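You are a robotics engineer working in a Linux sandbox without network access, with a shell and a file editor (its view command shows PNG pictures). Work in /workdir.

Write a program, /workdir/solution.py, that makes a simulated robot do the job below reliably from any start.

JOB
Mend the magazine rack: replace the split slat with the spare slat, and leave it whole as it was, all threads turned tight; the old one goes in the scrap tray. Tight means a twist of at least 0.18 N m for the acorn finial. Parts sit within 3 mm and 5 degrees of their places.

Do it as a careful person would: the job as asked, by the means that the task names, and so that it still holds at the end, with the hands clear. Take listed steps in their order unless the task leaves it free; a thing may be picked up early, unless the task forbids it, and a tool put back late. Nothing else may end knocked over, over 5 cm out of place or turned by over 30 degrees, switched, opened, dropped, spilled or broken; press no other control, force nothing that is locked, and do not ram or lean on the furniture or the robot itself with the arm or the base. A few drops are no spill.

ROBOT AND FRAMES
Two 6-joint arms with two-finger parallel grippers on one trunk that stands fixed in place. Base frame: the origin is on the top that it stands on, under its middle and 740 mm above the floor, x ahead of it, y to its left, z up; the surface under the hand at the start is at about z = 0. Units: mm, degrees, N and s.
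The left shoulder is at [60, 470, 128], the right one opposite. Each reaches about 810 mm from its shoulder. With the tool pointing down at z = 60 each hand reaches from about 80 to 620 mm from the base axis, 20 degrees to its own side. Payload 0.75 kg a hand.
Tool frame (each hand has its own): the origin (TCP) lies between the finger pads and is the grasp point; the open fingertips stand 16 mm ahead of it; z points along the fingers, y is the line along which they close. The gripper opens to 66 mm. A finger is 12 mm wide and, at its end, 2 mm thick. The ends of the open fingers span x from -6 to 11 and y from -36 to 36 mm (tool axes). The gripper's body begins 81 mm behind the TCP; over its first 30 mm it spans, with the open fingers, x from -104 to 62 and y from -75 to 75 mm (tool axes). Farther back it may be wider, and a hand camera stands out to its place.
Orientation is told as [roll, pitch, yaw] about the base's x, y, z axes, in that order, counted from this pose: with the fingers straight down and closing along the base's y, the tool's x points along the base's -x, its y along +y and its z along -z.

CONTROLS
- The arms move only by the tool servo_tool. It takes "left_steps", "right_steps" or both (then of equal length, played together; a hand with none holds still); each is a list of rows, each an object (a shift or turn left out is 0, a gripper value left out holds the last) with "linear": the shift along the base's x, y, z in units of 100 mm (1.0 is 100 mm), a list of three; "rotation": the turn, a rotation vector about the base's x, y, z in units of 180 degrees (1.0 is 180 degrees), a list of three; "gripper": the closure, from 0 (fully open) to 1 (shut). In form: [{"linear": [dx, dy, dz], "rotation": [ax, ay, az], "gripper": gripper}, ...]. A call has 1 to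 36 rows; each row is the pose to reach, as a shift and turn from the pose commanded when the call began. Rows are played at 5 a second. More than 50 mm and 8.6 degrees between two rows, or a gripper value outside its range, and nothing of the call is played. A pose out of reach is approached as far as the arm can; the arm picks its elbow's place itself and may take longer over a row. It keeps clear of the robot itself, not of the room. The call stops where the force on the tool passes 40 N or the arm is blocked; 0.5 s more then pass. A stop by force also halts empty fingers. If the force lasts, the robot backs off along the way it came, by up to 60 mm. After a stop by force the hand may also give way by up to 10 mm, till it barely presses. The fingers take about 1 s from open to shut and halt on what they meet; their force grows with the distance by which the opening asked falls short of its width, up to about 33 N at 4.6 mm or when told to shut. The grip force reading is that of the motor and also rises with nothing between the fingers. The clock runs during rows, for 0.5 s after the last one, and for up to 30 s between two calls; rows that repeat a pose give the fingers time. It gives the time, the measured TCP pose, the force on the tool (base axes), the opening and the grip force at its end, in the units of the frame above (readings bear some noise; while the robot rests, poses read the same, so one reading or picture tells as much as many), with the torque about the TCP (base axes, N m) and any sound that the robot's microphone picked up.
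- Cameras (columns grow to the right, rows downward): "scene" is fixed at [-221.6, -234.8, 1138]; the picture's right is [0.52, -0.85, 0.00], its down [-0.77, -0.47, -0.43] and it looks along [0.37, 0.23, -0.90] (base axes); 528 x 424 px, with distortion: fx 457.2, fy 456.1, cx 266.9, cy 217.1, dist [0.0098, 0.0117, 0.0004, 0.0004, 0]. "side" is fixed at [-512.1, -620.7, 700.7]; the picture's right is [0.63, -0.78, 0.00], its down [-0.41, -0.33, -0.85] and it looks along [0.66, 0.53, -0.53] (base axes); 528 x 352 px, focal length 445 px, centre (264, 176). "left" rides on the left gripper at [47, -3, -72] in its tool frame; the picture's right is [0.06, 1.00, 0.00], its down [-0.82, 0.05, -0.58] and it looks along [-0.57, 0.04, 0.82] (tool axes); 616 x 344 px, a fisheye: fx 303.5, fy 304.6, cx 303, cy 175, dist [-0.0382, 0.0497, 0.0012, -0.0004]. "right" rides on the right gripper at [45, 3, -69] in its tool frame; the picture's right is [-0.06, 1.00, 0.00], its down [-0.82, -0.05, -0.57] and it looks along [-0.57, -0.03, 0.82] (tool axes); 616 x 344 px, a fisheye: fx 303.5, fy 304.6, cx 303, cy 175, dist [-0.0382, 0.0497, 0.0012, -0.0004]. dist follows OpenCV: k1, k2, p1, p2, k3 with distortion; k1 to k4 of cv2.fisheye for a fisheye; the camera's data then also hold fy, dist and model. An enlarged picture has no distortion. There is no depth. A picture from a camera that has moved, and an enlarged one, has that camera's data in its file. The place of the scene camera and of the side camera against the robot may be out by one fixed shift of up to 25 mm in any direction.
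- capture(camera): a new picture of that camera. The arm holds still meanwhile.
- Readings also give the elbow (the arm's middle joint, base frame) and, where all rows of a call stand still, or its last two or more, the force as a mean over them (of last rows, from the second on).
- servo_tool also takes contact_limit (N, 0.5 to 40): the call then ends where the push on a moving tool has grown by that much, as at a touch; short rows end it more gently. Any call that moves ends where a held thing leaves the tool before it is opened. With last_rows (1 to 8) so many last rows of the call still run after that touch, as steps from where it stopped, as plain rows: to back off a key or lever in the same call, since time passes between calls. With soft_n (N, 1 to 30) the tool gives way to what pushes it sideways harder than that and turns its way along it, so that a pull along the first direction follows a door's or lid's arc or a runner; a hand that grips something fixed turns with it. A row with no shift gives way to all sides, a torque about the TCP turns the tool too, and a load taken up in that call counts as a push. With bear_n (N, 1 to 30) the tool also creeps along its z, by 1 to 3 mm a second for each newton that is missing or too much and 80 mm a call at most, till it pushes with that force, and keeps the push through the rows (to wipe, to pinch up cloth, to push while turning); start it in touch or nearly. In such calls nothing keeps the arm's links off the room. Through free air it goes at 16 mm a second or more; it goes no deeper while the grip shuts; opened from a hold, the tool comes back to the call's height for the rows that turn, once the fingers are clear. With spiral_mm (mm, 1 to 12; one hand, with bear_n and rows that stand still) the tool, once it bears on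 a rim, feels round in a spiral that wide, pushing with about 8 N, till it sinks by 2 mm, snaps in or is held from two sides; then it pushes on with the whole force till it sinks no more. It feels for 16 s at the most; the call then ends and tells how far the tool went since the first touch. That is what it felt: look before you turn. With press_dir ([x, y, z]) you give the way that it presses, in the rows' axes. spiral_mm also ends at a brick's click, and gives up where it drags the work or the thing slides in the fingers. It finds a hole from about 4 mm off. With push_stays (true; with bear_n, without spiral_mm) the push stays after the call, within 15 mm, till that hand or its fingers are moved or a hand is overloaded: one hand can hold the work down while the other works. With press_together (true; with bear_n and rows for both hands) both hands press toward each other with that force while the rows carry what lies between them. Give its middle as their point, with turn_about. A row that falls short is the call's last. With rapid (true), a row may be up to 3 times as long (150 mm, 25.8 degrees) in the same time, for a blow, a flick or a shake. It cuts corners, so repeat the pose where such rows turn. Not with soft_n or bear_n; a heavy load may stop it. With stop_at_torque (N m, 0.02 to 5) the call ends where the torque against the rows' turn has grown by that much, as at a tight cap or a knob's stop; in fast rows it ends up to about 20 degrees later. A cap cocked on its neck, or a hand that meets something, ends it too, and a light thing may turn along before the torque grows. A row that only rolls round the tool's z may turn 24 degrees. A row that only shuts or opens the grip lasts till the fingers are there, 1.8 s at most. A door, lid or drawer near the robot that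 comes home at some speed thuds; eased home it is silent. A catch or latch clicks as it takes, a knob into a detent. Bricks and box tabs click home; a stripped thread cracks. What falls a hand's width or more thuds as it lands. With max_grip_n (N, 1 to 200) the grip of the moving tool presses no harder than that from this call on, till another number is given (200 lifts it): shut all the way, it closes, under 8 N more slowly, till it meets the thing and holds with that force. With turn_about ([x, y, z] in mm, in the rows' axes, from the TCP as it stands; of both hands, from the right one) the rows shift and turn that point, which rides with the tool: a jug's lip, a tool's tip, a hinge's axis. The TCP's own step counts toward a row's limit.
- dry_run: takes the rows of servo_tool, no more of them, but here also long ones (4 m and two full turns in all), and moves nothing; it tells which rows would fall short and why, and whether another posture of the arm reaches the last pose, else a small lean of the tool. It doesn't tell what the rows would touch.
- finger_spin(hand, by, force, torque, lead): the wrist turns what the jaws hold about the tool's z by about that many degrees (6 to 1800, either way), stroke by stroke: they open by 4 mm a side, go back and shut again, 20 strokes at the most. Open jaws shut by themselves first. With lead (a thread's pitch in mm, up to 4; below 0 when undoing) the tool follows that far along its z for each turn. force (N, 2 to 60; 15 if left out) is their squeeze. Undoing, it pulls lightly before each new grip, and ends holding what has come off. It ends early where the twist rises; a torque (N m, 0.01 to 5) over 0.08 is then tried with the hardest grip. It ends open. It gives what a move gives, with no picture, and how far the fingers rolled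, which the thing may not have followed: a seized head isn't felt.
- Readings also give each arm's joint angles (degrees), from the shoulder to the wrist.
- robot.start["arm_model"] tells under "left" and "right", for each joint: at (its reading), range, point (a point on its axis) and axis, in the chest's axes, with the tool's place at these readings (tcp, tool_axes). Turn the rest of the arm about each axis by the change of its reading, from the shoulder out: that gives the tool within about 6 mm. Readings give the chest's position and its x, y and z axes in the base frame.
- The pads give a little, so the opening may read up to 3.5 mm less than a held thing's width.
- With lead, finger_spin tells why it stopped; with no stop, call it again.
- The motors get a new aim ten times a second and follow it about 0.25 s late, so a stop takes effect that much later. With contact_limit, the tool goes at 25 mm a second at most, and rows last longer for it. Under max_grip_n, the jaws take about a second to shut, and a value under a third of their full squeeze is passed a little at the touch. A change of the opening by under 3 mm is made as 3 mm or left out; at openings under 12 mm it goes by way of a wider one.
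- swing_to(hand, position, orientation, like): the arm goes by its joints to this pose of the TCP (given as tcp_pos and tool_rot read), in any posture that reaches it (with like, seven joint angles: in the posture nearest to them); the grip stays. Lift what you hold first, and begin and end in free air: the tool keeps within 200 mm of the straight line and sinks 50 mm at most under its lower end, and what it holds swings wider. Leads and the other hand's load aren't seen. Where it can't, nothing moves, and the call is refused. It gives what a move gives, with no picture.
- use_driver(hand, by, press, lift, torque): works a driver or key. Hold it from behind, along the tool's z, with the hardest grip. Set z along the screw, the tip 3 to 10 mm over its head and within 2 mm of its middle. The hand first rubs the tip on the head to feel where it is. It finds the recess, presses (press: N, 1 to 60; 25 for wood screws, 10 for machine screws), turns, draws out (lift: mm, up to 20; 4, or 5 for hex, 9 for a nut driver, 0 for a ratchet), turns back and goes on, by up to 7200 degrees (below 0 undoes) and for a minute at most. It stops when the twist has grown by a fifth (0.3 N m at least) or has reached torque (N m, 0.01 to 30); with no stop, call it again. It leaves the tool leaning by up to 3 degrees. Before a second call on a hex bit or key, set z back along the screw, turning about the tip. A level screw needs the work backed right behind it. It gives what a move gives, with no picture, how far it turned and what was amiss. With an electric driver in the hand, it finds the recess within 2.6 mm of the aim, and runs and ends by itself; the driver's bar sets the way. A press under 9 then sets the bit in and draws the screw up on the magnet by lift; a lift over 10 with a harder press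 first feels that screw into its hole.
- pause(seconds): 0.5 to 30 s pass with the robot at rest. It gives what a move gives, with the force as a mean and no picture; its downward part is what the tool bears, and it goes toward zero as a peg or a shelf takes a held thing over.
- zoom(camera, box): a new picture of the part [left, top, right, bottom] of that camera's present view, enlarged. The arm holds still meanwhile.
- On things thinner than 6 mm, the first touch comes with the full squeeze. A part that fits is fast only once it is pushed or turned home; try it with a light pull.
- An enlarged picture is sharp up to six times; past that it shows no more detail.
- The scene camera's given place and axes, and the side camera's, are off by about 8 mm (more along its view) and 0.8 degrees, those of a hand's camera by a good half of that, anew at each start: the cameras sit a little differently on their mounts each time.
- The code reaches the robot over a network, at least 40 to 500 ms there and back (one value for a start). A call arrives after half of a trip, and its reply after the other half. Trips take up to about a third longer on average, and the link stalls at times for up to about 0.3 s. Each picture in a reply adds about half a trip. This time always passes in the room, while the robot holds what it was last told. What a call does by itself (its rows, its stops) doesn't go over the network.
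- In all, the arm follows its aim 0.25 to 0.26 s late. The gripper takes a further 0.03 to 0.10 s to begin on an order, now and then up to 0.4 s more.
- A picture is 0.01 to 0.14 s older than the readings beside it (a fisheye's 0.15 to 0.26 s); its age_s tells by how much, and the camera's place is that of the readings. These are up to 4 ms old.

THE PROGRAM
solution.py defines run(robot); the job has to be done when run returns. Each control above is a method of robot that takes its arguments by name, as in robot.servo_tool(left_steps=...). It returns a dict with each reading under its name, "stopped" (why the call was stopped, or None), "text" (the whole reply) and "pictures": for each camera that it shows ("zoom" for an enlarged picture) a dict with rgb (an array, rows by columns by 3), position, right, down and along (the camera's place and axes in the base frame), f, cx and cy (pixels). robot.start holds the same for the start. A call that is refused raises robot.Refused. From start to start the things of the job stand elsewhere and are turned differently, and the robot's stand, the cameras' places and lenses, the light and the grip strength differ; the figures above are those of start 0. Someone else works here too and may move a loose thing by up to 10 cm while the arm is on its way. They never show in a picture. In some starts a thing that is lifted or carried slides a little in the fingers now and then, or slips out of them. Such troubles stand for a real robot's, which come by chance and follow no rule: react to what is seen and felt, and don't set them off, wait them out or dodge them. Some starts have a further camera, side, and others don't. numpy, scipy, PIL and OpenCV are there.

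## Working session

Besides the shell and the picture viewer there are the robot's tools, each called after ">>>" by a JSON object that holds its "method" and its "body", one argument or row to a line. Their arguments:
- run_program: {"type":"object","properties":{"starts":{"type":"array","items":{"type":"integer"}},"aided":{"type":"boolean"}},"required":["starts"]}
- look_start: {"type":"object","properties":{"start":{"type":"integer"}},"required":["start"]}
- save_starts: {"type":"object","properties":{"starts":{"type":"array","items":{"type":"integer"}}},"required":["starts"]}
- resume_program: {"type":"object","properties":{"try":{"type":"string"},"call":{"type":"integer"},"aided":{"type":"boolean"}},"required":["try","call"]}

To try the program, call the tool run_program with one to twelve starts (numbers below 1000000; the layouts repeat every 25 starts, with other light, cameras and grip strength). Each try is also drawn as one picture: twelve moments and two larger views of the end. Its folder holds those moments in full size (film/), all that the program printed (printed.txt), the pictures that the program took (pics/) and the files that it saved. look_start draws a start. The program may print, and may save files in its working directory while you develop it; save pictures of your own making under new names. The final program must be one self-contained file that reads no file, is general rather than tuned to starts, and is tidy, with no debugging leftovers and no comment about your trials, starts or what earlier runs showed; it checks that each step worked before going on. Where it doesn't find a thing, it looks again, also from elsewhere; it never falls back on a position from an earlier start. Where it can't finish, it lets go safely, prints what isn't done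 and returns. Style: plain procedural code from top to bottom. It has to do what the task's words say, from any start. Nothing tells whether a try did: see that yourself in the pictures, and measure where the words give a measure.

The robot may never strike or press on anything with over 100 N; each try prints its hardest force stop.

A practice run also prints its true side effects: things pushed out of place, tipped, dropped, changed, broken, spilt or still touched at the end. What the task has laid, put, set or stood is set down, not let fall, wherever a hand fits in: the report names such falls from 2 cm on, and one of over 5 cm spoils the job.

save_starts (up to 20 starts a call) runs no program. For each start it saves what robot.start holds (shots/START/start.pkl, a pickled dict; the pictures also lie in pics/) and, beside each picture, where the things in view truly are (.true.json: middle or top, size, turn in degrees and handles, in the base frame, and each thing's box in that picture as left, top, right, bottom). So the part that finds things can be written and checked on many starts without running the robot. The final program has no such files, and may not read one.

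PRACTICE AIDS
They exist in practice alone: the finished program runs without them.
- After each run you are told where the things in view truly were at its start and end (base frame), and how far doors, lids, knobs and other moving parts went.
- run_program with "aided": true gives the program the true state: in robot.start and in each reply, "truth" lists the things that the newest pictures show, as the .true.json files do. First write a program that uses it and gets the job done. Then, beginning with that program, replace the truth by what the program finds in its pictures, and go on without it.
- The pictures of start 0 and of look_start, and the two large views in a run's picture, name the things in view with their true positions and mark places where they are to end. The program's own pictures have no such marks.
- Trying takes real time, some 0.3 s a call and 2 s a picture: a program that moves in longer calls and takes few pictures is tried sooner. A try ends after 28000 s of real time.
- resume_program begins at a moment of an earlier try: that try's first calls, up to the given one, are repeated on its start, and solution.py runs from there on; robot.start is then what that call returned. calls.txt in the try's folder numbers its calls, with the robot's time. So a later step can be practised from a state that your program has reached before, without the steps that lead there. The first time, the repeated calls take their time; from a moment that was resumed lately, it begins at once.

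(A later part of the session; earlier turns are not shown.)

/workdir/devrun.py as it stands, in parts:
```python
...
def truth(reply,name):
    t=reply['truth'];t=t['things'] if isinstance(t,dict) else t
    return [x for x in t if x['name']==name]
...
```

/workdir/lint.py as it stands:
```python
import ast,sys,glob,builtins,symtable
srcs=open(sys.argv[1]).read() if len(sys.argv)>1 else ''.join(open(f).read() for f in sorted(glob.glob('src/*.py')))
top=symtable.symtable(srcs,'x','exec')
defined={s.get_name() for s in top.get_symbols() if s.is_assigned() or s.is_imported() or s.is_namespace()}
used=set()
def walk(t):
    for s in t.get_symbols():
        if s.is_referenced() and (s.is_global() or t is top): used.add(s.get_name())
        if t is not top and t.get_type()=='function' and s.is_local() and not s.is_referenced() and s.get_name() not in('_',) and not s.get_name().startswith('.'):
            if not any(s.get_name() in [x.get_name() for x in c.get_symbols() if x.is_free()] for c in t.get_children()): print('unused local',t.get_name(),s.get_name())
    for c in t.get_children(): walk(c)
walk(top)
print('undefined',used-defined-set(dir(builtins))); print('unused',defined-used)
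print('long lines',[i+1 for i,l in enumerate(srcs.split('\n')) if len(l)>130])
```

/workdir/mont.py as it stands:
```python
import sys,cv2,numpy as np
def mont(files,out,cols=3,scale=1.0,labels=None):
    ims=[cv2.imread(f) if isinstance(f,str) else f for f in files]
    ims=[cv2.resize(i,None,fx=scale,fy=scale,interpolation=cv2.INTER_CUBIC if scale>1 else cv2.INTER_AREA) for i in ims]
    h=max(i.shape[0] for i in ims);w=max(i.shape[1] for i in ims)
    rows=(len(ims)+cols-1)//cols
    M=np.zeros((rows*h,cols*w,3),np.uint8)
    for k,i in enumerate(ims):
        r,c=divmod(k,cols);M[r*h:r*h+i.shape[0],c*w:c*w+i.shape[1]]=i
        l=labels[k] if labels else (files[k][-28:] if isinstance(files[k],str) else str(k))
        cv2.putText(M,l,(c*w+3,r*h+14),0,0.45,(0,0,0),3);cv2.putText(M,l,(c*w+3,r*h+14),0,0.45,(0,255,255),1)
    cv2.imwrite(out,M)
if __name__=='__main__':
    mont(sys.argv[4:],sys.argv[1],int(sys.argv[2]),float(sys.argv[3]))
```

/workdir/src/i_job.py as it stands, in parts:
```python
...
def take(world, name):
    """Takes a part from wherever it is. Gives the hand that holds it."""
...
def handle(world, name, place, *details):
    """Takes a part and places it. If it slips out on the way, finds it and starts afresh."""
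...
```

>>> {"method": "run_program", "body": {
  "starts": [4,8,17,21],
  "aided": true
}}

```text
start 4: the program ran to its end; ended at 819 s after 549 calls; force stops 0; side effects: wr frame was pushed out of place; wr slat5 is still touched; picture: runs/024_start4/film.png
truly, at the start (base frame, mm): ash slat middle [78.0, -100.0, 56.0], turned -90.0 degrees; ash slat middle [78.0, -100.0, 81.0], turned -90.0 degrees; spare slat middle [75.0, -330.0, 12.0], turned -169.0 degrees; ash slat middle [78.0, -100.0, 131.0], turned -90.0 degrees; ash slat middle [78.0, -100.0, 156.0], turned -90.0 degrees; ash slat middle [78.0, -100.0, 181.0], turned -90.0 degrees; top rail middle [78.0, -100.0, 204.0], turned -90.0 degrees; acorn finial middle [78.0, 36.0, 231.0], turned -90.0 degrees; acorn finial middle [78.0, -236.0, 231.0], turned -90.0 degrees; split slat middle [78.0, -100.0, 106.0], turned -90.0 degrees; scrap top [130.0, 210.0, 4.0], turned -90.0 degrees; leaflet middle [475.0, -359.0, 133.0], turned -93.0 degrees; magazine rack middle [141.0, -100.0, 125.0], turned -90.0 degrees; carpenter pencil middle [539.0, 407.0, 4.0], turned -84.0 degrees
truly, at the end (base frame, mm): ash slat middle [201.0, -22.0, 56.0], turned -90.0 degrees; ash slat middle [201.0, -22.0, 81.0], turned -90.0 degrees; spare slat middle [201.0, -22.0, 106.0], turned 90.0 degrees; ash slat middle [201.0, -23.0, 131.0], turned -90.0 degrees; ash slat middle [201.0, -23.0, 156.0], turned -90.0 degrees; ash slat middle [201.0, -33.0, 226.0], turned -90.0 degrees; top rail middle [463.0, 224.0, 8.0], turned -90.0 degrees; acorn finial middle [381.0, 323.0, 19.0], turned -118.0 degrees; acorn finial middle [313.0, -324.0, 19.0], turned 111.0 degrees; split slat middle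 [126.0, 223.0, 16.0], turned 180.0 degrees; scrap top [130.0, 210.0, 4.0], turned -90.0 degrees; magazine rack middle [264.0, -22.0, 125.0], turned -90.0 degrees; leaflet middle [475.0, -359.0, 133.0], turned -93.0 degrees; scrap tray middle [130.0, 210.0, 18.0], turned -90.0 degrees
FAILED step 13 call 549 RuntimeError('the left arm could not move on: out of reach')

start 8: the program ran to its end; ended at 1181 s after 777 calls; force stops 0; side effects: none; picture: runs/024_start8/film.png
truly, at the start (base frame, mm): ash slat middle [128.0, -50.0, 56.0], turned -90.0 degrees; ash slat middle [128.0, -50.0, 81.0], turned -90.0 degrees; spare slat middle [248.0, -274.0, 12.0], turned 168.0 degrees; ash slat middle [128.0, -50.0, 131.0], turned -90.0 degrees; ash slat middle [128.0, -50.0, 156.0], turned -90.0 degrees; ash slat middle [128.0, -50.0, 181.0], turned -90.0 degrees; top rail middle [128.0, -50.0, 204.0], turned -90.0 degrees; acorn finial middle [128.0, 86.0, 231.0], turned -90.0 degrees; acorn finial middle [128.0, -186.0, 231.0], turned -90.0 degrees; split slat middle [128.0, -50.0, 106.0], turned -90.0 degrees; scrap top [180.0, 260.0, 4.0], turned -90.0 degrees; magazine rack middle [191.0, -50.0, 125.0], turned -90.0 degrees; leaflet middle [520.0, -453.0, 133.0], turned -89.0 degrees; scrap tray middle [180.0, 260.0, 18.0], turned -90.0 degrees
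truly, at the end (base frame, mm): ash slat middle [128.0, -50.0, 56.0], turned -90.0 degrees; ash slat middle [128.0, -50.0, 81.0], turned -90.0 degrees; spare slat middle [128.0, -50.0, 106.0], turned 90.0 degrees; ash slat middle [128.0, -50.0, 131.0], turned -90.0 degrees; ash slat middle [128.0, -50.0, 156.0], turned -90.0 degrees; ash slat middle [128.0, -50.0, 181.0], turned -90.0 degrees; top rail middle [128.0, -51.0, 204.0], turned -90.0 degrees; acorn finial middle [127.0, 86.0, 231.0], turned -109.0 degrees; acorn finial middle [128.0, -186.0, 231.0], turned 26.0 degrees; split slat middle [178.0, 262.0, 16.0], turned 180.0 degrees; scrap top [180.0, 260.0, 4.0], turned -90.0 degrees; scrap tray middle [180.0, 260.0, 18.0], turned -90.0 degrees; leaflet middle [520.0, -453.0, 133.0], turned -89.0 degrees; magazine rack middle [191.0, -50.0, 125.0], turned -90.0 degrees
DONE clock 1181.3

start 17: the program ran to its end; ended at 1143 s after 720 calls; force stops 0; side effects: none; picture: runs/024_start17/film.png
truly, at the start (base frame, mm): ash slat middle [78.0, -50.0, 56.0], turned -90.0 degrees; ash slat middle [78.0, -50.0, 81.0], turned -90.0 degrees; spare slat middle [54.0, -287.0, 12.0], turned 20.0 degrees; ash slat middle [78.0, -50.0, 131.0], turned -90.0 degrees; ash slat middle [78.0, -50.0, 156.0], turned -90.0 degrees; ash slat middle [78.0, -50.0, 181.0], turned -90.0 degrees; top rail middle [78.0, -50.0, 204.0], turned -90.0 degrees; acorn finial middle [78.0, 86.0, 231.0], turned -90.0 degrees; acorn finial middle [78.0, -186.0, 231.0], turned -90.0 degrees; split slat middle [78.0, -50.0, 106.0], turned -90.0 degrees; scrap top [130.0, 260.0, 4.0], turned -90.0 degrees; leaflet middle [445.0, -301.0, 133.0], turned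 -80.0 degrees; carpenter pencil middle [539.0, 457.0, 4.0], turned -84.0 degrees; magazine rack middle [141.0, -50.0, 125.0], turned -90.0 degrees; scrap tray middle [130.0, 260.0, 18.0], turned -90.0 degrees
truly, at the end (base frame, mm): ash slat middle [78.0, -49.0, 56.0], turned -91.0 degrees; ash slat middle [78.0, -49.0, 81.0], turned -91.0 degrees; spare slat middle [78.0, -49.0, 106.0], turned -91.0 degrees; ash slat middle [78.0, -49.0, 131.0], turned -91.0 degrees; ash slat middle [78.0, -49.0, 156.0], turned -91.0 degrees; ash slat middle [78.0, -49.0, 181.0], turned -91.0 degrees; top rail middle [79.0, -50.0, 204.0], turned -91.0 degrees; acorn finial middle [80.0, 87.0, 231.0], turned -141.0 degrees; acorn finial middle [76.0, -185.0, 231.0], turned 2.0 degrees; split slat middle [128.0, 261.0, 16.0], turned 180.0 degrees; scrap top [130.0, 260.0, 4.0], turned -90.0 degrees; leaflet middle [445.0, -301.0, 133.0], turned -80.0 degrees; scrap tray middle [130.0, 260.0, 18.0], turned -90.0 degrees; magazine rack middle [141.0, -50.0, 125.0], turned -91.0 degrees
DONE clock 1143.1

start 21: the program ran to its end; ended at 1505 s after 767 calls; force stops 0; side effects: none; picture: runs/024_start21/film.png
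truly, at the start (base frame, mm): ash slat middle [78.0, -50.0, 56.0], turned -90.0 degrees; ash slat middle [78.0, -50.0, 81.0], turned -90.0 degrees; spare slat middle [106.0, -330.0, 12.0], turned -11.0 degrees; ash slat middle [78.0, -50.0, 131.0], turned -90.0 degrees; ash slat middle [78.0, -50.0, 156.0], turned -90.0 degrees; top rail middle [78.0, -50.0, 204.0], turned -90.0 degrees; acorn finial middle [78.0, 86.0, 231.0], turned -90.0 degrees; acorn finial middle [78.0, -186.0, 231.0], turned -90.0 degrees; split slat middle [78.0, -50.0, 106.0], turned -90.0 degrees; scrap top [130.0, 260.0, 4.0], turned -90.0 degrees; leaflet middle [384.0, -330.0, 133.0], turned -79.0 degrees; magazine rack middle [141.0, -50.0, 125.0], turned -90.0 degrees; carpenter pencil middle [539.0, 457.0, 4.0], turned -84.0 degrees; scrap tray middle [130.0, 260.0, 18.0], turned -90.0 degrees
truly, at the end (base frame, mm): ash slat middle [78.0, -50.0, 56.0], turned -90.0 degrees; ash slat middle [78.0, -50.0, 81.0], turned -90.0 degrees; spare slat middle [78.0, -49.0, 106.0], turned -90.0 degrees; ash slat middle [78.0, -50.0, 131.0], turned -90.0 degrees; ash slat middle [78.0, -50.0, 156.0], turned -90.0 degrees; ash slat middle [78.0, -50.0, 181.0], turned -90.0 degrees; top rail middle [79.0, -50.0, 204.0], turned -90.0 degrees; acorn finial middle [79.0, 86.0, 231.0], turned -104.0 degrees; acorn finial middle [77.0, -186.0, 231.0], turned 41.0 degrees; split slat middle [130.0, 265.0, 16.0], turned 180.0 degrees; scrap top [130.0, 260.0, 4.0], turned -90.0 degrees; leaflet middle [384.0, -330.0, 133.0], turned -79.0 degrees; scrap tray middle [130.0, 260.0, 18.0], turned -90.0 degrees; magazine rack middle [141.0, -50.0, 125.0], turned -90.0 degrees
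DONE clock 1504.3
```

```bash
cd /workdir
cp -r src src_v4; for s in 8 17 21; do echo == $s; cat runs/024_start$s/printed.txt; grep "STROKE\|TWISTS\|GAP\|STOPPED\|SOUND\|SLID" runs/024_start$s/log.txt | cut -c1-130 | sed -n '8,60p'; done | head -70;  sed -n '/STEP 13/,$p' runs/024_start4/log.txt | cut -c1-200 | grep -v "rack share" | head -50
```

```text
== 8
DONE clock 1181.3
STROKE 0 -149.62577165497396 [0.03, -0.04, 0.05] None
GAP 5.395869053104314 5.147089293576698
STROKE 1 -149.34824098838365 [0.2, 0.04, 0.06] None
STROKE 2 -149.31907042378214 [0.09, -0.16, 0.05] None
STROKE 3 -149.56452814045954 [0.15, -0.08, 0.04] None
GAP 2.6542576247496457 3.0903278485156704
STROKE 4 -149.6503372501869 [0.16, 0.3, 0.05] None
STROKE 5 -149.28583202987085 [-0.38, 0.31, 0.06] None
STROKE 6 -149.1372602213452 [-0.08, 0.18, 0.06] None
GAP 0.5982910344999908 0.3162909180578879
STOPPED call 631 stopped in row 15 (left hand): the torque grew by the amount asked; the commanded pose is now the measured one
STROKE 7 -10.58259572579002 [-0.17, 0.01, -0.19] stopped in row 15 (left hand): the torque grew by the amount asked; the commanded
GAP -0.12899377934894501 -0.3078505709935371
TWISTS [0.27 0.23 0.33]
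STROKE 0 -149.77597325365218 [-0.05, 0.01, 0.06] None
GAP 5.766985370105962 5.6208909926527895
STROKE 1 -149.44838971752077 [-0.3, 0.4, 0.05] None
STROKE 2 -149.55978733230097 [-0.17, 0.08, 0.05] None
STROKE 3 -149.25473630545588 [-0.14, 0.23, 0.07] None
GAP 3.1291578441724637 3.1652524351451063
STROKE 4 -148.97403330880283 [-0.33, 0.33, 0.04] None
STROKE 5 -149.03019631363907 [-0.47, 0.27, 0.04] None
STROKE 6 -148.99964028345283 [-0.4, 0.34, 0.07] None
GAP 0.6779636397952526 0.9220499262911517
STOPPED call 738 stopped in row 25 (right hand): the torque grew by the amount asked; the commanded pose is now the measured one
STROKE 7 -147.07022824784232 [-0.21, 0.18, -0.23] stopped in row 25 (right hand): the torque grew by the amount asked; the command
GAP 0.09765336318808249 0.15418694052658566
TWISTS [0.21 0.22 0.33]
SLID [-0.58 -0.37 -0.09 -0.07  0.03  0.05]
== 17
DONE clock 1143.1
STROKE 0 -149.62511728566878 [0.02, 0.17, 0.0] None
GAP 5.427853584457519 5.45681098613386
STROKE 1 -149.55751049486668 [0.0, -0.17, 0.03] None
STROKE 2 -149.37367441564206 [0.31, -0.11, 0.04] None
STROKE 3 -149.621656395616 [0.38, -0.14, 0.05] None
GAP 2.9620214180357713 3.0533140771350418
STROKE 4 -149.73681187787437 [0.25, 0.06, 0.01] None
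STROKE 5 -149.32766622389462 [0.19, 0.16, 0.04] None
STROKE 6 -149.59480675147395 [0.0, 0.14, 0.03] None
GAP 0.5587024739366445 0.8305012964483183
STOPPED call 570 stopped in row 18 (left hand): the torque grew by the amount asked; the commanded pose is now the measured one
STROKE 7 -37.08093248809524 [-0.19, -0.16, -0.18] stopped in row 18 (left hand): the torque grew by the amount asked; the commande
GAP 0.3116481422106585 -0.042099251644856395
TWISTS [0.25 0.28 0.29 0.32 0.34]
STROKE 0 -149.53899337913768 [-0.17, -0.13, 0.04] None
GAP 5.824520831206818 5.190572398933142
STROKE 1 -149.06577294279487 [-0.22, 0.23, 0.06] None
STROKE 2 -149.3621047524063 [-0.25, 0.21, 0.0] None
STROKE 3 -149.34366519043408 [-0.04, 0.14, 0.01] None
GAP 2.6994936783093255 2.3735051701950454
STROKE 4 -149.38076893177862 [-0.1, -0.13, 0.04] None
STROKE 5 -149.20074414790616 [0.15, -0.06, 0.08] None
STROKE 6 -148.9848788593435 [-0.09, -0.19, 0.01] None
GAP -0.11925295033580974 -0.0052527815049359106
STROKE 7 -148.9610837587834 [-0.27, 0.07, 0.11] None
STOPPED call 666 stopped in row 3 (right hand): the torque grew by the amount asked; the commanded pose is now the measured one
STROKE 8 138.90020956885618 [-0.05, -0.09, -0.17] stopped in row 3 (right hand): the torque grew by the amount asked; the commande
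GAP -0.8657428026139297 0.2776534039302021
TWISTS [0.22 0.22 0.28 0.27 0.33]
SLID [ 0.14 -0.28 -0.14 -0.01  0.05 -0.6 ]
== 21
DONE clock 1504.3
STROKE 0 -149.55042662355476 [-0.3, 0.11, 0.04] None
GAP 5.3698697987578585 5.5494093660195745
STROKE 1 -149.4799387988679 [0.18, 0.17, 0.03] None
STROKE 2 -149.09822193257781 [0.28, 0.2, 0.05] None
STROKE 3 -149.09049057489014 [0.1, 0.1, 0.05] None
=== STEP 13 handle ('number 6 slat',) call 471 clock 742.2
mv 750 l [358.5 431.1 110.4] err [1.5 0.8 2.1] [ 0.1 -0.2 -0.3] dq [-0.2 -0.  -0.3  0.   0.1 -0.6] F [0.9, 0.5, 5.1] o 34.9  
  see 245 left camera f303 number 6 slat share 0.54 n 36 step [-0.29 -3.37  0.12 -0.02 -0.01 -0.04] sur 0.6 sd [0.2  2.59 0.7  0.2  0.24 0.22] 
   there number 6 slat 2.0
mv 752 l [361.7 430.8  55.4] err [ 0.4 -0.3  1.3] [-0.  -0.1 -0.2] dq [ 0.  -0.1 -0.1  0.1  0.2 -0.3] F [1.4, -0.7, 4.5] o 34.9  
  see 246 left camera f303 number 6 slat share 0.54 n 45 step [ 0.32 -1.47  0.25 -0.04 -0.02  0.03] sur 0.7 sd [0.1  2.41 0.61 0.19 0.23 0.14] 
   there number 6 slat 0.0
mv 754 l [363.1 431.   20.4] err [ 0.9 -0.2  1.1] [-0.2 -0.4  0.1] dq [-0.1 -0.2  0.   0.3 -0.2 -0.2] F [1.4, 0.1, 5.3] o 34.9  
  see 247 left camera f303 number 6 slat share 0.55 n 50 step [ 0.39 -0.11  0.15 -0.03 -0.01  0.05] sur 0.5 sd [0.08 2.92 0.41 0.19 0.23 0.1 ] 
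   there number 6 slat 16.0
  see 248 left camera f303 number 6 slat share 0.53 n 80 step [-1.06  6.41  0.02  0.01 -0.    1.74] sur 0.9 sd [0.2  5.05 0.36 0.18 0.23 0.08] 
   place number 6 slat [361.68 431.4 ] 89.72373058428313 52.0 0.9968206447682212
  see 249 left camera f303 number 6 slat share 0.56 n 76 step [-0.   -0.2   0.04 -0.01 -0.    0.01] sur 0.1 sd [0.06 9.87 0.32 0.18 0.23 0.08] 
   place number 6 slat [357.88 431.41] 89.72801273074083 4.0 0.8717723076160139
mv 757 l [363.8 430.8  76.1] err [ 0.9 -0.9  5.3] [-0.2 -1.   0.2] dq [ 0.2 -0.9 -0.  -0.2 -0.   0.6] F [0.8, 0.1, -7.6] o 34.9  
mv 762 l [349.9 431.5 110.4] err [-1.1  0.1 -1.3] [ 0.2 -0.2  0.1] dq [ 0.2 -0.2  0.5 -0.4 -0.4  0.4] F [0.5, 0.7, 5.4] o 34.9  
  see 250 left camera f303 number 6 slat share 0.54 n 36 step [-0.35  0.02  0.04 -0.   -0.   -0.05] sur 0.1 sd [0.19 6.1  0.62 0.19 0.23 0.21] 
   there number 6 slat -4.0
mv 764 l [349.9 431.1  55.4] err [ 0.6 -0.6 -0.7] [-0.1 -0.1  0. ] dq [ 0.   0.2 -0.   0.1 -0.3 -0. ] F [1.4, -0.1, 4.7] o 34.9  
  see 251 left camera f303 number 6 slat share 0.53 n 44 step [ 0.07 -0.17  0.16 -0.01 -0.01  0.03] sur 0.3 sd [0.1  6.16 0.57 0.19 0.23 0.13] 
   there number 6 slat 8.0
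mv 766 l [350.  431.2  20.4] err [ 1.4 -0.4  1.9] [-0.2 -0.1 -0.1] dq [-0.1 -0.1 -0.3  0.4  0.3 -0.5] F [1.8, -0.5, 4.5] o 34.9  
mv 766 l [350.  431.2  20.4] err [ 1.2  1.2 -0.3] [0.2 0.  0.5] dq [-0.   0.3 -0.2 -0.7  0.1  1. ] F [1.7, -0.1, 4.9] o 34.9  
  see 252 left camera f303 number 6 slat share 0.55 n 51 step [ 0.18  0.02  0.09 -0.02 -0.    0.  ] sur 0.2 sd [0.08 6.42 0.39 0.19 0.23 0.1 ] 
   there number 6 slat 0.0
mv 770 l [350.1 432.5  59. ] err [ 1.  -0.2  3.1] [ 0.  -0.6  0.3] dq [ 0.1 -0.5 -0.1 -0.4  0.1  0.7] F [0.8, 0.7, -7.1] o 10.9  
  see 253 left camera f303 number 6 slat share 0.67 n 52 step [-0.02  3.64 -0.19  0.39 -0.05 -0.05] sur 0.6 sd [0.15 5.41 0.47 0.5  0.95 0.09] 
mv 773 r [ 260.4 -235.   250. ] err [-0.2 -1.9  1.5] [ 0.  -0.7 -0.2] dq [-0.1 -0.6  0.2 -0.4 -0.2  0.1] F [8.0, 3.8, 4.7] o 65.9  
mv 780 l [199.6 -11.8 240.2] err [-0.4 -1.3 -2.7] [ 0.3  0.1 -0.4] dq [ 0.   0.5 -0.2  0.1  0.1 -0.4] F [5.0, -16.0, 8.0] o 10.9  
mv 781 l [199.6 -11.8 240.2] err [-0.8  0.2 -2.9] [ 0.3  0.2 -0.4] dq [ 0.   0.1  0.3  0.2 -0.  -0.3] F [5.8, -17.7, 5.6] o 10.9  
mv 782 l [199.6 -11.8 240.2] err [ 1.   1.  -0.8] [ 0.2 -0.2  0.5] dq [-0.  -0.1  0.2 -0.3 -0.   0.4] F [0.1, -3.1, -4.6] o 10.9  
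  see 255 right camera f303 number 6 slat share 0.32 n 15 step [-0.27 -0.19  0.86 -1.53  0.05 -0.01] sur 0.7 sd [0.72 4.38 0.91 0.58 0.65 0.27] 
  see 257 right camera f1124 number 6 slat share 0.27 n 32 step [-0.59 -1.32  0.79  0.37 -0.04 -0.08] sur 1.8 sd [0.54 2.16 0.51 0.22 0.52 0.24] REJECTED
  see 259 left camera f303 number 6 slat share 0.62 n 43 step [-0.02  0.66  0.03 -0.01 -0.05 -0.02] sur 0.2 sd [0.16 3.74 0.53 0.46 1.02 0.1 ] 
  see 261 left camera f1194 number 6 slat share 0.55 n 63 step [ 0.15  0.09  0.27 -0.11  0.17  0.15] sur 1.1 sd [0.12 2.04 0.21 0.27 0.8  0.05] 
mv 784 l [199.8 -13.1 220.8] err [ 1.7 -0.2 -2.5] [ 0.  -0.  -0.1] dq [-0.2  0.1  0.2  0.  -0.3 -0.3] F [-0.5, 5.3, 0.2] o 10.9  
mv 785 l [199.8 -13.1 220.8] err [-0.9  0.7 -1.5] [0.4 0.2 0.3] dq [ 0.1  0.1  0.1 -0.   0.2  0.4] F [-0.3, 0.9, -5.8] o 10.9  
mv 786 l [199.8 -13.1 220.8] err [-0.3 -0.   0.1] [ 0.1 -0.1 -0.1] dq [ 0.1  0.1 -0.1 -0.1  0.2  0. ] F [-0.5, 1.2, -4.8] o 10.9  
  see 263 right camera f303 number 6 slat share 0.06 n 2 step [0.   0.08 0.01 0.01 0.01 0.  ] sur 0.0 sd [0.58 1.85 0.9  0.61 0.62 0.19] REJECTED
  see 265 right camera f1117 number 6 slat share 0.03 n 3 step [ 0.02  0.22  0.   -0.09  0.   -0.  ] sur 0.2 sd [0.55 1.2  0.83 0.49 0.61 0.19] REJECTED
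  see 267 right camera f303 number 6 slat share 0.05 n 2 step [-0.03 -0.14  0.17  0.01  0.01  0.01] sur 0.1 sd [0.6  2.52 1.91 1.18 0.86 0.34] REJECTED
  see 269 right camera f1115 number 6 slat share 0.02 n 2 step [ 0.03  0.65 -0.11 -0.08  0.01  0.02] sur 0.2 sd [0.59 1.53 1.28 0.73 0.83 0.34] REJECTED
  see 271 left camera f303 number 6 slat share 0.45 n 32 step [-0.01  0.14  1.99 -1.63 -0.1  -0.3 ] sur 1.4 sd [0.17 3.23 0.93 2.04 1.13 0.15] 
  see 273 left camera f1244 number 6 slat share 0.26 n 28 step [ 0.11 -0.15  0.92 -0.35  0.53  0.11] sur 1.1 sd [0.16 3.02 0.39 0.62 1.09 0.07] REJECTED
HOVER [-1.18  0.08 10.82  0.48  0.01  5.09] [0.36 3.08 1.22 1.94 0.82 0.2 ]
mv 790 l [199.8 -13.3 219.3] err [1.1 0.  0.1] [-0.1 -0.3  0.1] dq [-0.  -0.1  0.1 -0.2 -0.2  0.1] F [-4.7, 12.9, -4.8] o 10.9  
mv 791 l [199.8 -13.3 219.3] err [ 0.2 -0.2 -0.1] [-0.1  0.3  0.2] dq [-0.1  0.  -0.   0.3 -0.   0.1] F [-4.6, 13.0, -5.0] o 10.9  
  see 275 right camera f303 number 6 slat share 0.05 n 2 step [-0.04 -0.13  0.22  0.1   0.01 -0.01] sur 0.2 sd [0.57 2.86 1.26 1.06 0.85 0.23] REJECTED
  see 277 right camera f1117 number 6 slat share 0.03 n 4 step [-0.08  0.76  0.8  -2.01 -0.02  0.06] sur 1.2 sd [0.53 1.62 0.65 0.51 0.81 0.23] REJECTED
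  see 279 right camera f303 number 6 slat share 0.06 n 2 step [-0.05 -0.42  0.67  0.26  0.01 -0.02] sur 0.3 sd [0.57 3.36 1.78 1.37 1.04 0.37] REJECTED
```

View /workdir/runs/024_start8/film.png

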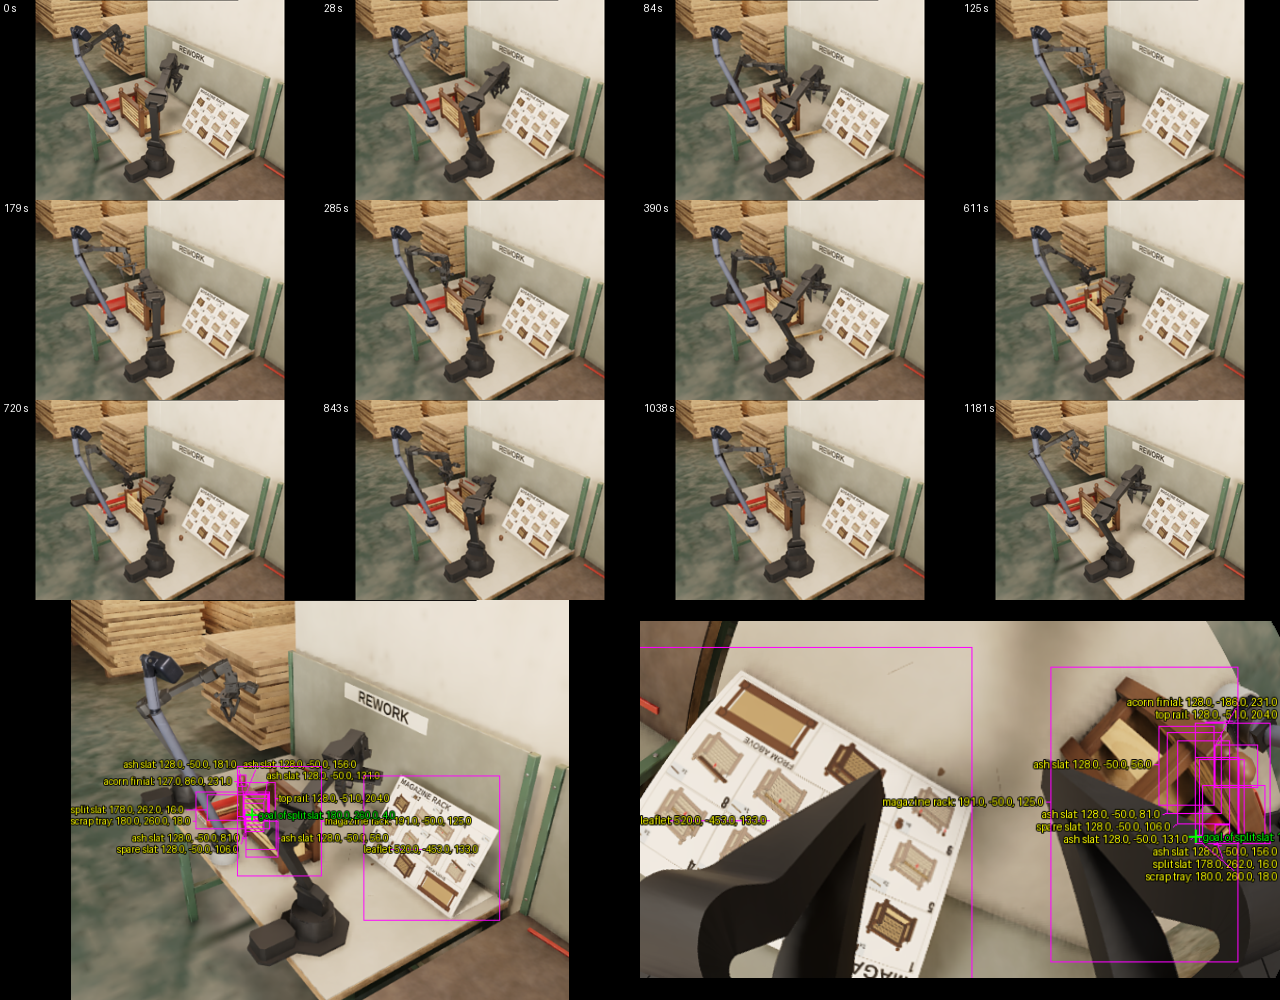

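```bash
cd /workdir && python3 mont.py v/a.png 3 0.75 runs/024_start4/fit{247,253,255,257,261,263,265,271,273}.jpg; python3 - <<'E'
import json
for l in open('/workdir/runs/024_start4/truth.jsonl'):
    c,n,t=json.loads(l)
    if 244<=n<=276:
        s=[x[1:] for x in t if x[0]=='ash slat' and (x[1][2]>170 or x[1][2]<50)]; r=[x[1:] for x in t if x[0]=='magazine rack']
        if (s,r)!=globals().get('last'): print(c,n,s,r)
        last=(s,r)
E
```

```text
472 244 [[[370.0, 428.0, 12.0], 0.0, 0]] [[[264.0, -22.0, 125.0], -90.0, 0]]
489 252 [[[370.0, 429.0, 12.0], 0.0, 0]] [[[264.0, -22.0, 125.0], -90.0, 0]]
490 252 [] [[[264.0, -22.0, 125.0], -90.0, 0]]
494 253 [[[200.0, -36.0, 232.0], -90.0, 1]] [[[264.0, -22.0, 125.0], -90.0, 0]]
495 253 [[[200.0, -35.0, 232.0], -90.0, 1]] [[[264.0, -22.0, 125.0], -90.0, 0]]
496 253 [[[202.0, -34.0, 234.0], -89.0, 1]] [[[264.0, -22.0, 125.0], -90.0, 0]]
499 257 [[[202.0, -34.0, 235.0], -89.0, 1]] [[[264.0, -22.0, 125.0], -90.0, 0]]
501 261 [[[203.0, -35.0, 216.0], -90.0, 9]] [[[264.0, -22.0, 125.0], -90.0, 0]]
502 261 [[[200.0, -34.0, 216.0], -89.0, 9]] [[[264.0, -22.0, 125.0], -90.0, 0]]
503 261 [[[201.0, -35.0, 218.0], -90.0, 9]] [[[264.0, -22.0, 125.0], -90.0, 0]]
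506 265 [[[201.0, -35.0, 219.0], -90.0, 9]] [[[264.0, -22.0, 125.0], -90.0, 0]]
510 273 [[[202.0, -35.0, 217.0], -89.0, 8]] [[[264.0, -22.0, 125.0], -90.0, 0]]
511 273 [[[201.0, -35.0, 216.0], -89.0, 9]] [[[264.0, -22.0, 125.0], -90.0, 0]]
```

View /workdir/v/a.png

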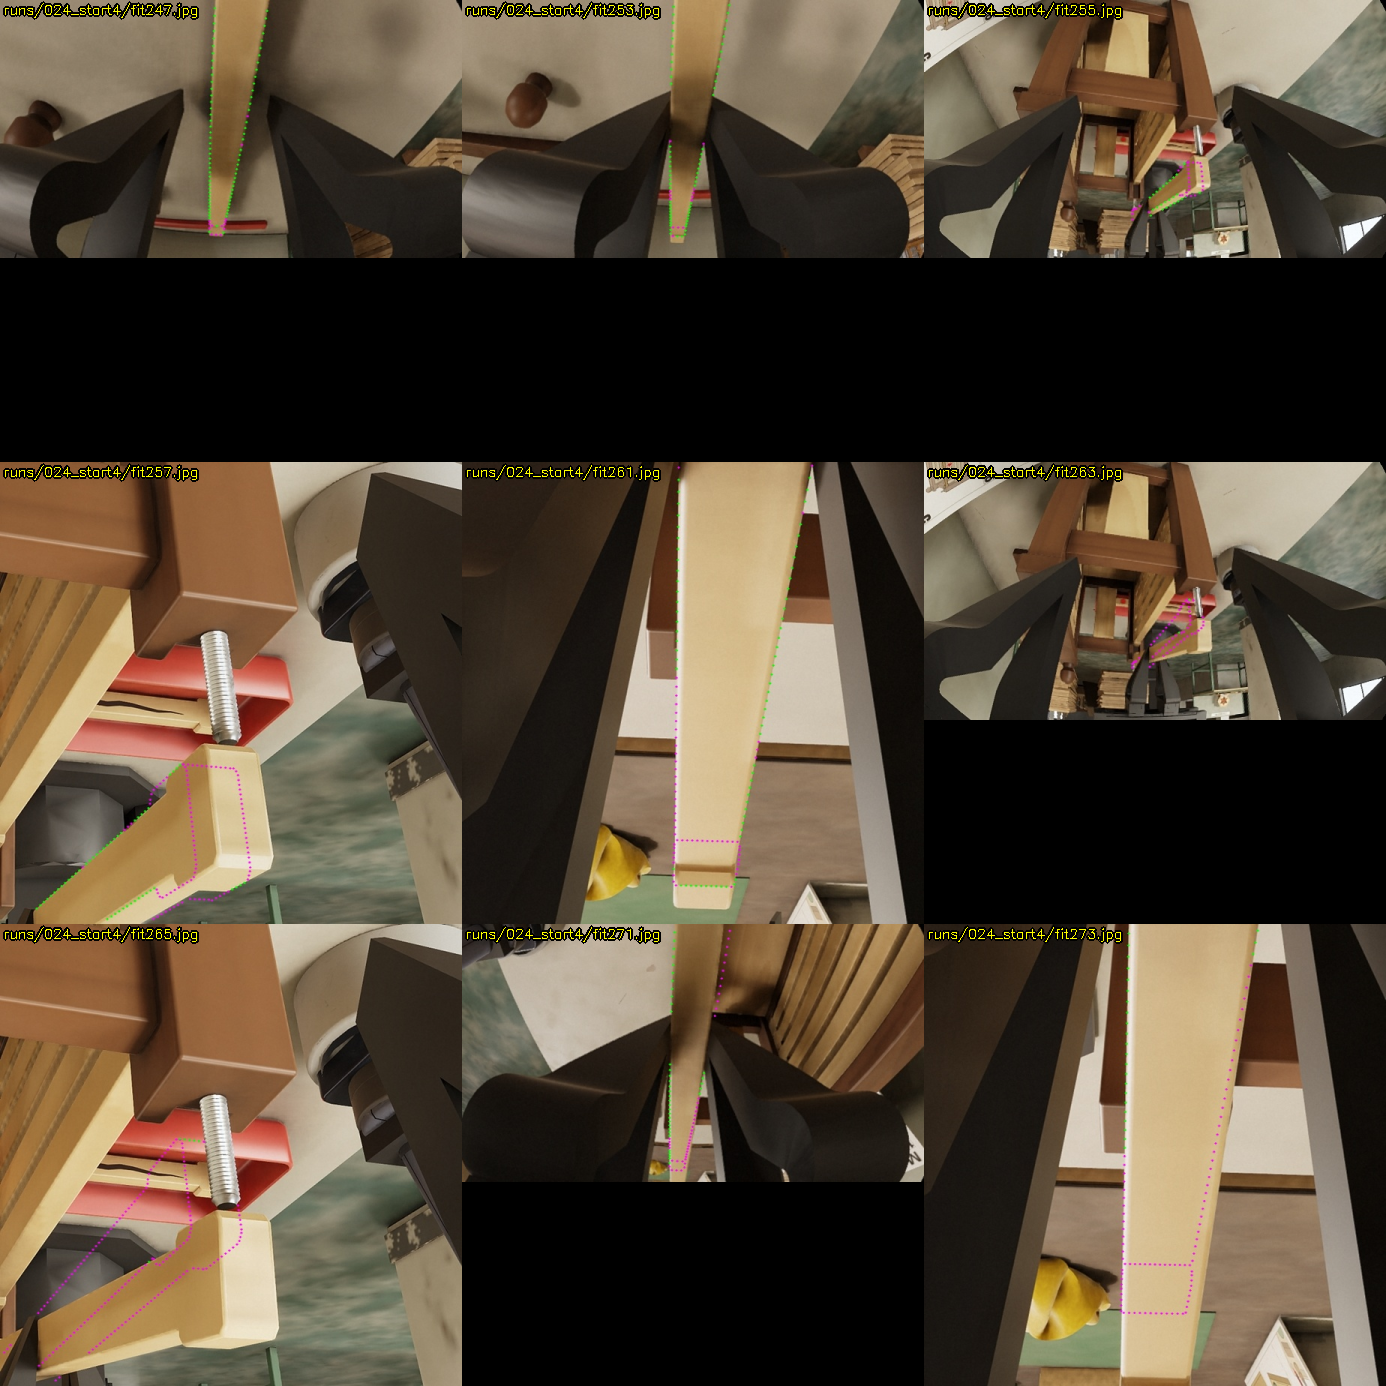

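```bash
cd /workdir && cat > st.py <<'E'
import sys,re,glob,collections,numpy as np
D=collections.defaultdict(list)
for f in sys.argv[1:]:
    hand=None;step=''
    L=open(f+'/log.txt').read().split('\n')
    for i,l in enumerate(L):
        if l.startswith('=== STEP'): step=l.split()[2]; refit=int(step)>=10
        m=re.match(r'mv \d+ (\w) .* o ([\d.]+)',l)
        m2=re.match(r'\s+see (\d+) (\w+) camera f(\d+) (.*) share ([\d.]+) n (\d+)',l)
        if m and float(m[2])<33: hand=m[1]
        elif m and m[1]==hand: hand=None
        if m2:
            k=m2[4].split()[-1]
            who='bench' if hand is None else 'holder' if m2[2][0]==hand else 'viewer'
            D[(k,who,'zoom' if int(m2[3])>500 else 'wide')].append(float(m2[5]))
for k in sorted(D): print(k,len(D[k]),np.percentile(D[k],[0,2,5,10,25,50,90]).round(2))
E
python3 st.py runs/024_start{8,17,21}; grep -h "HOVER\|DOWN\|HOME" runs/024_start{8,17,21}/log.txt | cut -c1-60 | awk '{printf "%s", ($1=="HOME")?"H\n":substr($1,1,1)=="H"?"h":"d"}'; grep -h "slipped\|Slipped" runs/024*/printed.txt
```

```text
('finial', 'bench', 'wide') 60 [0.13 0.17 0.17 0.18 0.22 0.38 0.84]
('finial', 'bench', 'zoom') 36 [0.12 0.18 0.22 0.26 0.29 0.35 0.5 ]
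('finial', 'holder', 'wide') 42 [0.32 0.38 0.42 0.48 0.53 0.58 0.86]
('finial', 'viewer', 'wide') 32 [0.1  0.11 0.15 0.18 0.2  0.28 0.36]
('finial', 'viewer', 'zoom') 32 [0.18 0.22 0.26 0.26 0.34 0.43 0.59]
('leaflet', 'bench', 'wide') 9 [0.   0.   0.   0.   0.   0.01 0.75]
('leaflet', 'bench', 'zoom') 3 [0.79 0.79 0.8  0.81 0.84 0.89 0.93]
('left', 'bench', 'wide') 15 [0.56 0.57 0.6  0.61 0.65 0.7  0.77]
('rack', 'bench', 'wide') 187 [0.08 0.24 0.28 0.42 0.51 0.55 0.63]
('rack', 'bench', 'zoom') 45 [0.11 0.11 0.12 0.17 0.32 0.49 0.58]
('rack', 'holder', 'wide') 136 [0.25 0.44 0.48 0.52 0.56 0.6  0.64]
('rack', 'holder', 'zoom') 53 [0.4  0.41 0.41 0.44 0.52 0.59 0.83]
('rack', 'viewer', 'wide') 100 [0.28 0.5  0.5  0.51 0.52 0.53 0.56]
('rack', 'viewer', 'zoom') 85 [0.19 0.22 0.35 0.41 0.47 0.51 0.57]
('rail', 'bench', 'wide') 12 [0.44 0.45 0.46 0.48 0.5  0.58 0.66]
('rail', 'holder', 'wide') 22 [0.41 0.41 0.41 0.41 0.46 0.56 0.67]
('rail', 'holder', 'zoom') 13 [0.32 0.32 0.32 0.33 0.36 0.45 0.56]
('rail', 'viewer', 'wide') 16 [0.53 0.54 0.55 0.56 0.57 0.64 0.7 ]
('rail', 'viewer', 'zoom') 13 [0.54 0.54 0.55 0.55 0.6  0.62 0.67]
('right', 'bench', 'wide') 15 [0.77 0.77 0.78 0.78 0.8  0.84 0.9 ]
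('slat', 'bench', 'wide') 72 [0.07 0.09 0.11 0.21 0.54 0.58 0.65]
('slat', 'holder', 'wide') 78 [0.4  0.49 0.53 0.57 0.63 0.68 0.79]
('slat', 'holder', 'zoom') 40 [0.51 0.51 0.51 0.54 0.59 0.64 0.68]
('slat', 'viewer', 'wide') 52 [0.24 0.37 0.39 0.44 0.48 0.52 0.62]
('slat', 'viewer', 'zoom') 40 [0.4  0.42 0.42 0.43 0.44 0.47 0.61]
('tray', 'bench', 'wide') 3 [0.65 0.65 0.65 0.65 0.66 0.66 0.68]
('tray', 'holder', 'wide') 3 [0.51 0.51 0.51 0.51 0.52 0.52 0.52]
hdH
hdhdH
hdH
hdH
hhdH
hhhdhdhdhdH
hhdH
hdH
hdH
hdH
hdhdhdH
hdH
hdH
hdH
hhhhdH
hdhhd
```

```bash
cd /workdir && for s in 4 8 17 21; do echo == $s; grep -n "STEP\|f303 rack.*REJ" runs/024_start$s/log.txt | grep -B1 REJ | cut -c1-150; done; for s in 8 17 21; do grep "HOVER\|DOWN\|STEP 1[0-6]" runs/024_start$s/log.txt | cut -c1-56 | awk '/STEP/{if(n>2)print b; b=$0; n=0; next}{b=b"\n"$0; n++}END{if(n>2)print b}'; done
```

```text
== 4
140:=== STEP 4 handle ('left finial',) call 132 clock 225.8
175:  see 078 left camera f303 rack share 0.27 n 71 step [ 0.96  2.42 -0.26  0.08  0.01  0.5 ] sur 1.9 sd [0.55 0.41 0.39 0.09 0.11 0.19] REJECTED
== 8
== 17
570:=== STEP 15 handle ('left finial',) call 495 clock 772.5
613:  see 305 left camera f303 rack share 0.25 n 71 step [ 4.34  1.91  0.07  0.08 -0.07  0.99] sur 3.3 sd [0.42 0.39 0.36 0.1  0.1  0.19] REJECTED
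624:  see 311 left camera f303 rack share 0.20 n 58 step [ 1.13  1.91 -0.15  0.03 -0.07  0.21] sur 1.4 sd [0.65 0.43 0.42 0.1  0.11 0.24] REJECTED
635:  see 317 left camera f303 rack share 0.24 n 69 step [ 2.94  1.37 -0.35  0.11  0.02  1.23] sur 3.1 sd [0.47 0.36 0.41 0.09 0.1  0.17] REJECTED
657:=== STEP 16 handle ('right finial',) call 588 clock 928.4
730:  see 365 right camera f303 rack share 0.08 n 26 step [-0.86  0.41 -0.03 -0.01  0.02 -0.13] sur 0.6 sd [0.73 0.45 0.56 0.11 0.12 0.26] REJECTED
== 21
=== STEP 11 handle ('number 4 slat',) call 347 clock 589
HOVER [ 0.39 -0.72  9.63  0.44 -0.73  8.16] [0.27 0.52 0
DOWN [ 2.07 -1.22 -0.38  1.3  -1.23 -1.18]
HOVER [-0.09 -0.55  5.47 -0.3  -0.55  5.28] [0.26 0.53 0
DOWN [ -1.03   1.49  -8.81  -1.55   1.43 -14.53]
=== STEP 14 handle ('top rail',) call 484 clock 753.6
HOVER [-0.67  2.51  2.19 -1.27  2.5   4.84] [0.3  0.42 0
HOVER [-0.52  0.99  4.05 -0.2   0.98  5.02] [0.3  0.42 0
DOWN [ -1.59   2.23 -13.25  -1.35   2.23 -12.07]
=== STEP 15 handle ('left finial',) call 538 clock 807.9
HOVER [-0.1  -1.14  6.52 -0.1  -1.14  6.52] [0.35 0.27 0
HOVER [1.16 0.73 4.69 1.16 0.73 4.69] [0.34 0.27 0.22 0.
HOVER [-0.12 -0.64  5.9  -0.12 -0.64  5.9 ] [0.34 0.27 0
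DOWN [-0.32  0.07 -4.86 -0.32  0.07 -4.86]
=== STEP 16 handle ('right finial',) call 647 clock 978.
HOVER [-0.02 -0.62  6.65 -0.02 -0.62  6.65] [0.37 0.29 0
DOWN [ 1.03 -1.25 -0.78  1.03 -1.25 -0.78]
HOVER [-0.29  0.16  5.   -0.29  0.16  5.  ] [0.36 0.29 0
DOWN [-0.98  0.43 -4.63 -0.98  0.43 -4.63]
=== STEP 11 handle ('number 4 slat',) call 331 clock 574
HOVER [-0.47  0.97  3.8  -1.87  0.96  4.18] [0.27 0.54 0
HOVER [ 0.89 -0.3   3.06  0.8  -0.31  4.  ] [0.25 0.52 0
DOWN [ -0.98   0.69 -15.43  -1.41   0.68 -13.59]
=== STEP 14 handle ('top rail',) call 486 clock 966.8
HOVER [-1.66 -1.24  9.63 -0.84 -1.26  6.75] [0.29 0.41 0
HOVER [-3.26  1.62  5.72 -1.32  1.61  6.79] [0.29 0.41 0
HOVER [-1.25 -0.14  6.33 -1.19 -0.14  6.13] [0.29 0.41 0
HOVER [-0.13  0.34  4.8  -0.47  0.33  6.03] [0.29 0.41 0
DOWN [-0.3   1.8  -4.08 -1.06  1.8  -3.82]
=== STEP 16 handle ('right finial',) call 640 clock 1247
HOVER [-1.12  0.85  6.8  -1.12  0.85  6.8 ] [0.33 0.28 0
HOVER [0.48 0.55 6.49 0.48 0.55 6.49] [0.32 0.28 0.22 0.
DOWN [-1.15  0.49 -4.66 -1.15  0.49 -4.66]
```

```bash
cd /workdir && sed -n '607,616p;724,734p' runs/024_start17/log.txt | cut -c1-190; python3 mont.py v/a.png 2 1 runs/024_start17/fit{305,306,365,366}.jpg; python3 - <<'E'
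import json
for l in open('/workdir/runs/024_start17/truth.jsonl'):
    c,n,t=json.loads(l)
    if 295<=n<=370:
        r=[x[1:] for x in t if x[0]=='magazine rack']
        if r and r!=globals().get('last'): print(c,n,r[0],end=';')
        last=r
E
```

```text
  see 302 right camera f2085 left finial share 0.43 n 24 step [-0.06  0.49 -0.1  -0.05 -0.08 -0.05] sur 0.4 sd [0.62 0.19 0.16 0.51 0.79 0.73] 
  see 303 left camera f303 rack share 0.70 n 231 step [ 0.2   0.41  0.02 -0.   -0.06  0.14] sur 1.4 sd [0.2  0.29 0.25 0.08 0.06 0.06] 
  see 304 left camera f303 left finial share 0.63 n 15 step [ 0.06 -0.2  -0.12  0.02  0.01 -0.01] sur 0.7 sd [0.3  0.33 0.32 0.5  0.71 0.72] 
DOWN [-0.63  0.2  -4.79 -0.63  0.2  -4.79]
mv 806 l [206.7 106.7 241.8] err [ 0.1  0.2 -0. ] [ 0.   0.1 -0.1] dq [-0.1  0.  -0.   0.1  0.1 -0.2] F [1.9, -5.0, -1.3] o 26.4  
STROKE 0 -149.62511728566878 [0.02, 0.17, 0.0] None
  see 305 left camera f303 rack share 0.25 n 71 step [ 4.34  1.91  0.07  0.08 -0.07  0.99] sur 3.3 sd [0.42 0.39 0.36 0.1  0.1  0.19] REJECTED
  see 306 left camera f303 rack share 0.64 n 180 step [-1.21  1.68  0.51 -0.03 -0.04  0.41] sur 1.0 sd [0.27 0.28 0.28 0.08 0.08 0.09] 
  see 307 right camera f303 rack share 0.55 n 269 step [ 0.11 -0.67 -0.01  0.01  0.03 -0.13] sur 1.3 sd [0.23 0.31 0.24 0.06 0.08 0.07] 
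  see 308 right camera f303 left finial share 0.18 n 7 step [-0.05 -0.01  0.5  -0.03 -0.06  0.  ] sur 0.3 sd [0.45 0.47 0.99 1.   0.99 0.09] REJECTED
  see 364 left camera f1969 right finial share 0.26 n 23 step [-0.08 -0.13  0.06  0.4   0.22 -0.  ] sur 0.5 sd [0.22 0.58 0.17 0.88 0.53 0.12] 
mv 1060 r [ 158.9 -163.1  237.1] err [ 0.2 -0.5 -0.1] [-0.   0.  -0.4] dq [-0.1 -0.   0.1  0.   0.   0.3] F [0.3, 0.8, 4.9] o 50.5  
GAP -0.11925295033580974 -0.0052527815049359106
STROKE 7 -148.9610837587834 [-0.27, 0.07, 0.11] None
STOPPED call 666 stopped in row 3 (right hand): the torque grew by the amount asked; the commanded pose is now the measured one
STROKE 8 138.90020956885618 [-0.05, -0.09, -0.17] stopped in row 3 (right hand): the torque grew by the amount asked; the commanded pose is now the measured one
  see 365 right camera f303 rack share 0.08 n 26 step [-0.86  0.41 -0.03 -0.01  0.02 -0.13] sur 0.6 sd [0.73 0.45 0.56 0.11 0.12 0.26] REJECTED
  see 366 right camera f303 rack share 0.66 n 214 step [ 7.07 -0.11 -0.06 -0.   -0.04 -2.73] sur 1.7 sd [0.3  0.24 0.33 0.06 0.09 0.07] 
  see 367 left camera f303 rack share 0.55 n 274 step [ 0.01  1.16 -0.43  0.06  0.04 -0.14] sur 1.7 sd [0.24 0.31 0.27 0.07 0.08 0.07] 
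  see 368 left camera f303 right finial share 0.26 n 10 step [-0.03 -0.    0.06  0.01 -0.03 -0.  ] sur 0.1 sd [0.45 0.47 0.92 1.   0.96 0.09] 
  see 369 left camera f1966 rack share 0.32 n 57 step [ 0.13 -0.08  0.08 -0.01  0.    0.02] sur 0.3 sd [0.31 0.44 0.18 0.06 0.09 0.07] 
518 296 [[243.0, -44.0, 125.0], -102.0, 0];519 298 [[243.0, -43.0, 125.0], -102.0, 0];524 304 [[242.0, -41.0, 125.0], -101.0, 0];534 310 [[243.0, -42.0, 125.0], -101.0, 0];537 310 [[242.0, -42.0, 125.0], -101.0, 0];538 310 [[242.0, -43.0, 125.0], -101.0, 0];552 316 [[242.0, -42.0, 125.0], -101.0, 0];570 322 [[243.0, -42.0, 125.0], -101.0, 0];580 327 [[243.0, -43.0, 125.0], -101.0, 0];618 349 [[243.0, -42.0, 125.0], -101.0, 0];626 354 [[243.0, -43.0, 125.0], -101.0, 0];627 354 [[244.0, -42.0, 125.0], -101.0, 0];630 354 [[243.0, -42.0, 125.0], -101.0, 0];631 354 [[244.0, -42.0, 125.0], -101.0, 0];634 354 [[244.0, -41.0, 125.0], -101.0, 0];635 354 [[244.0, -42.0, 125.0], -101.0, 0];645 359 [[245.0, -44.0, 125.0], -101.0, 0];648 359 [[244.0, -44.0, 125.0], -101.0, 0];
```

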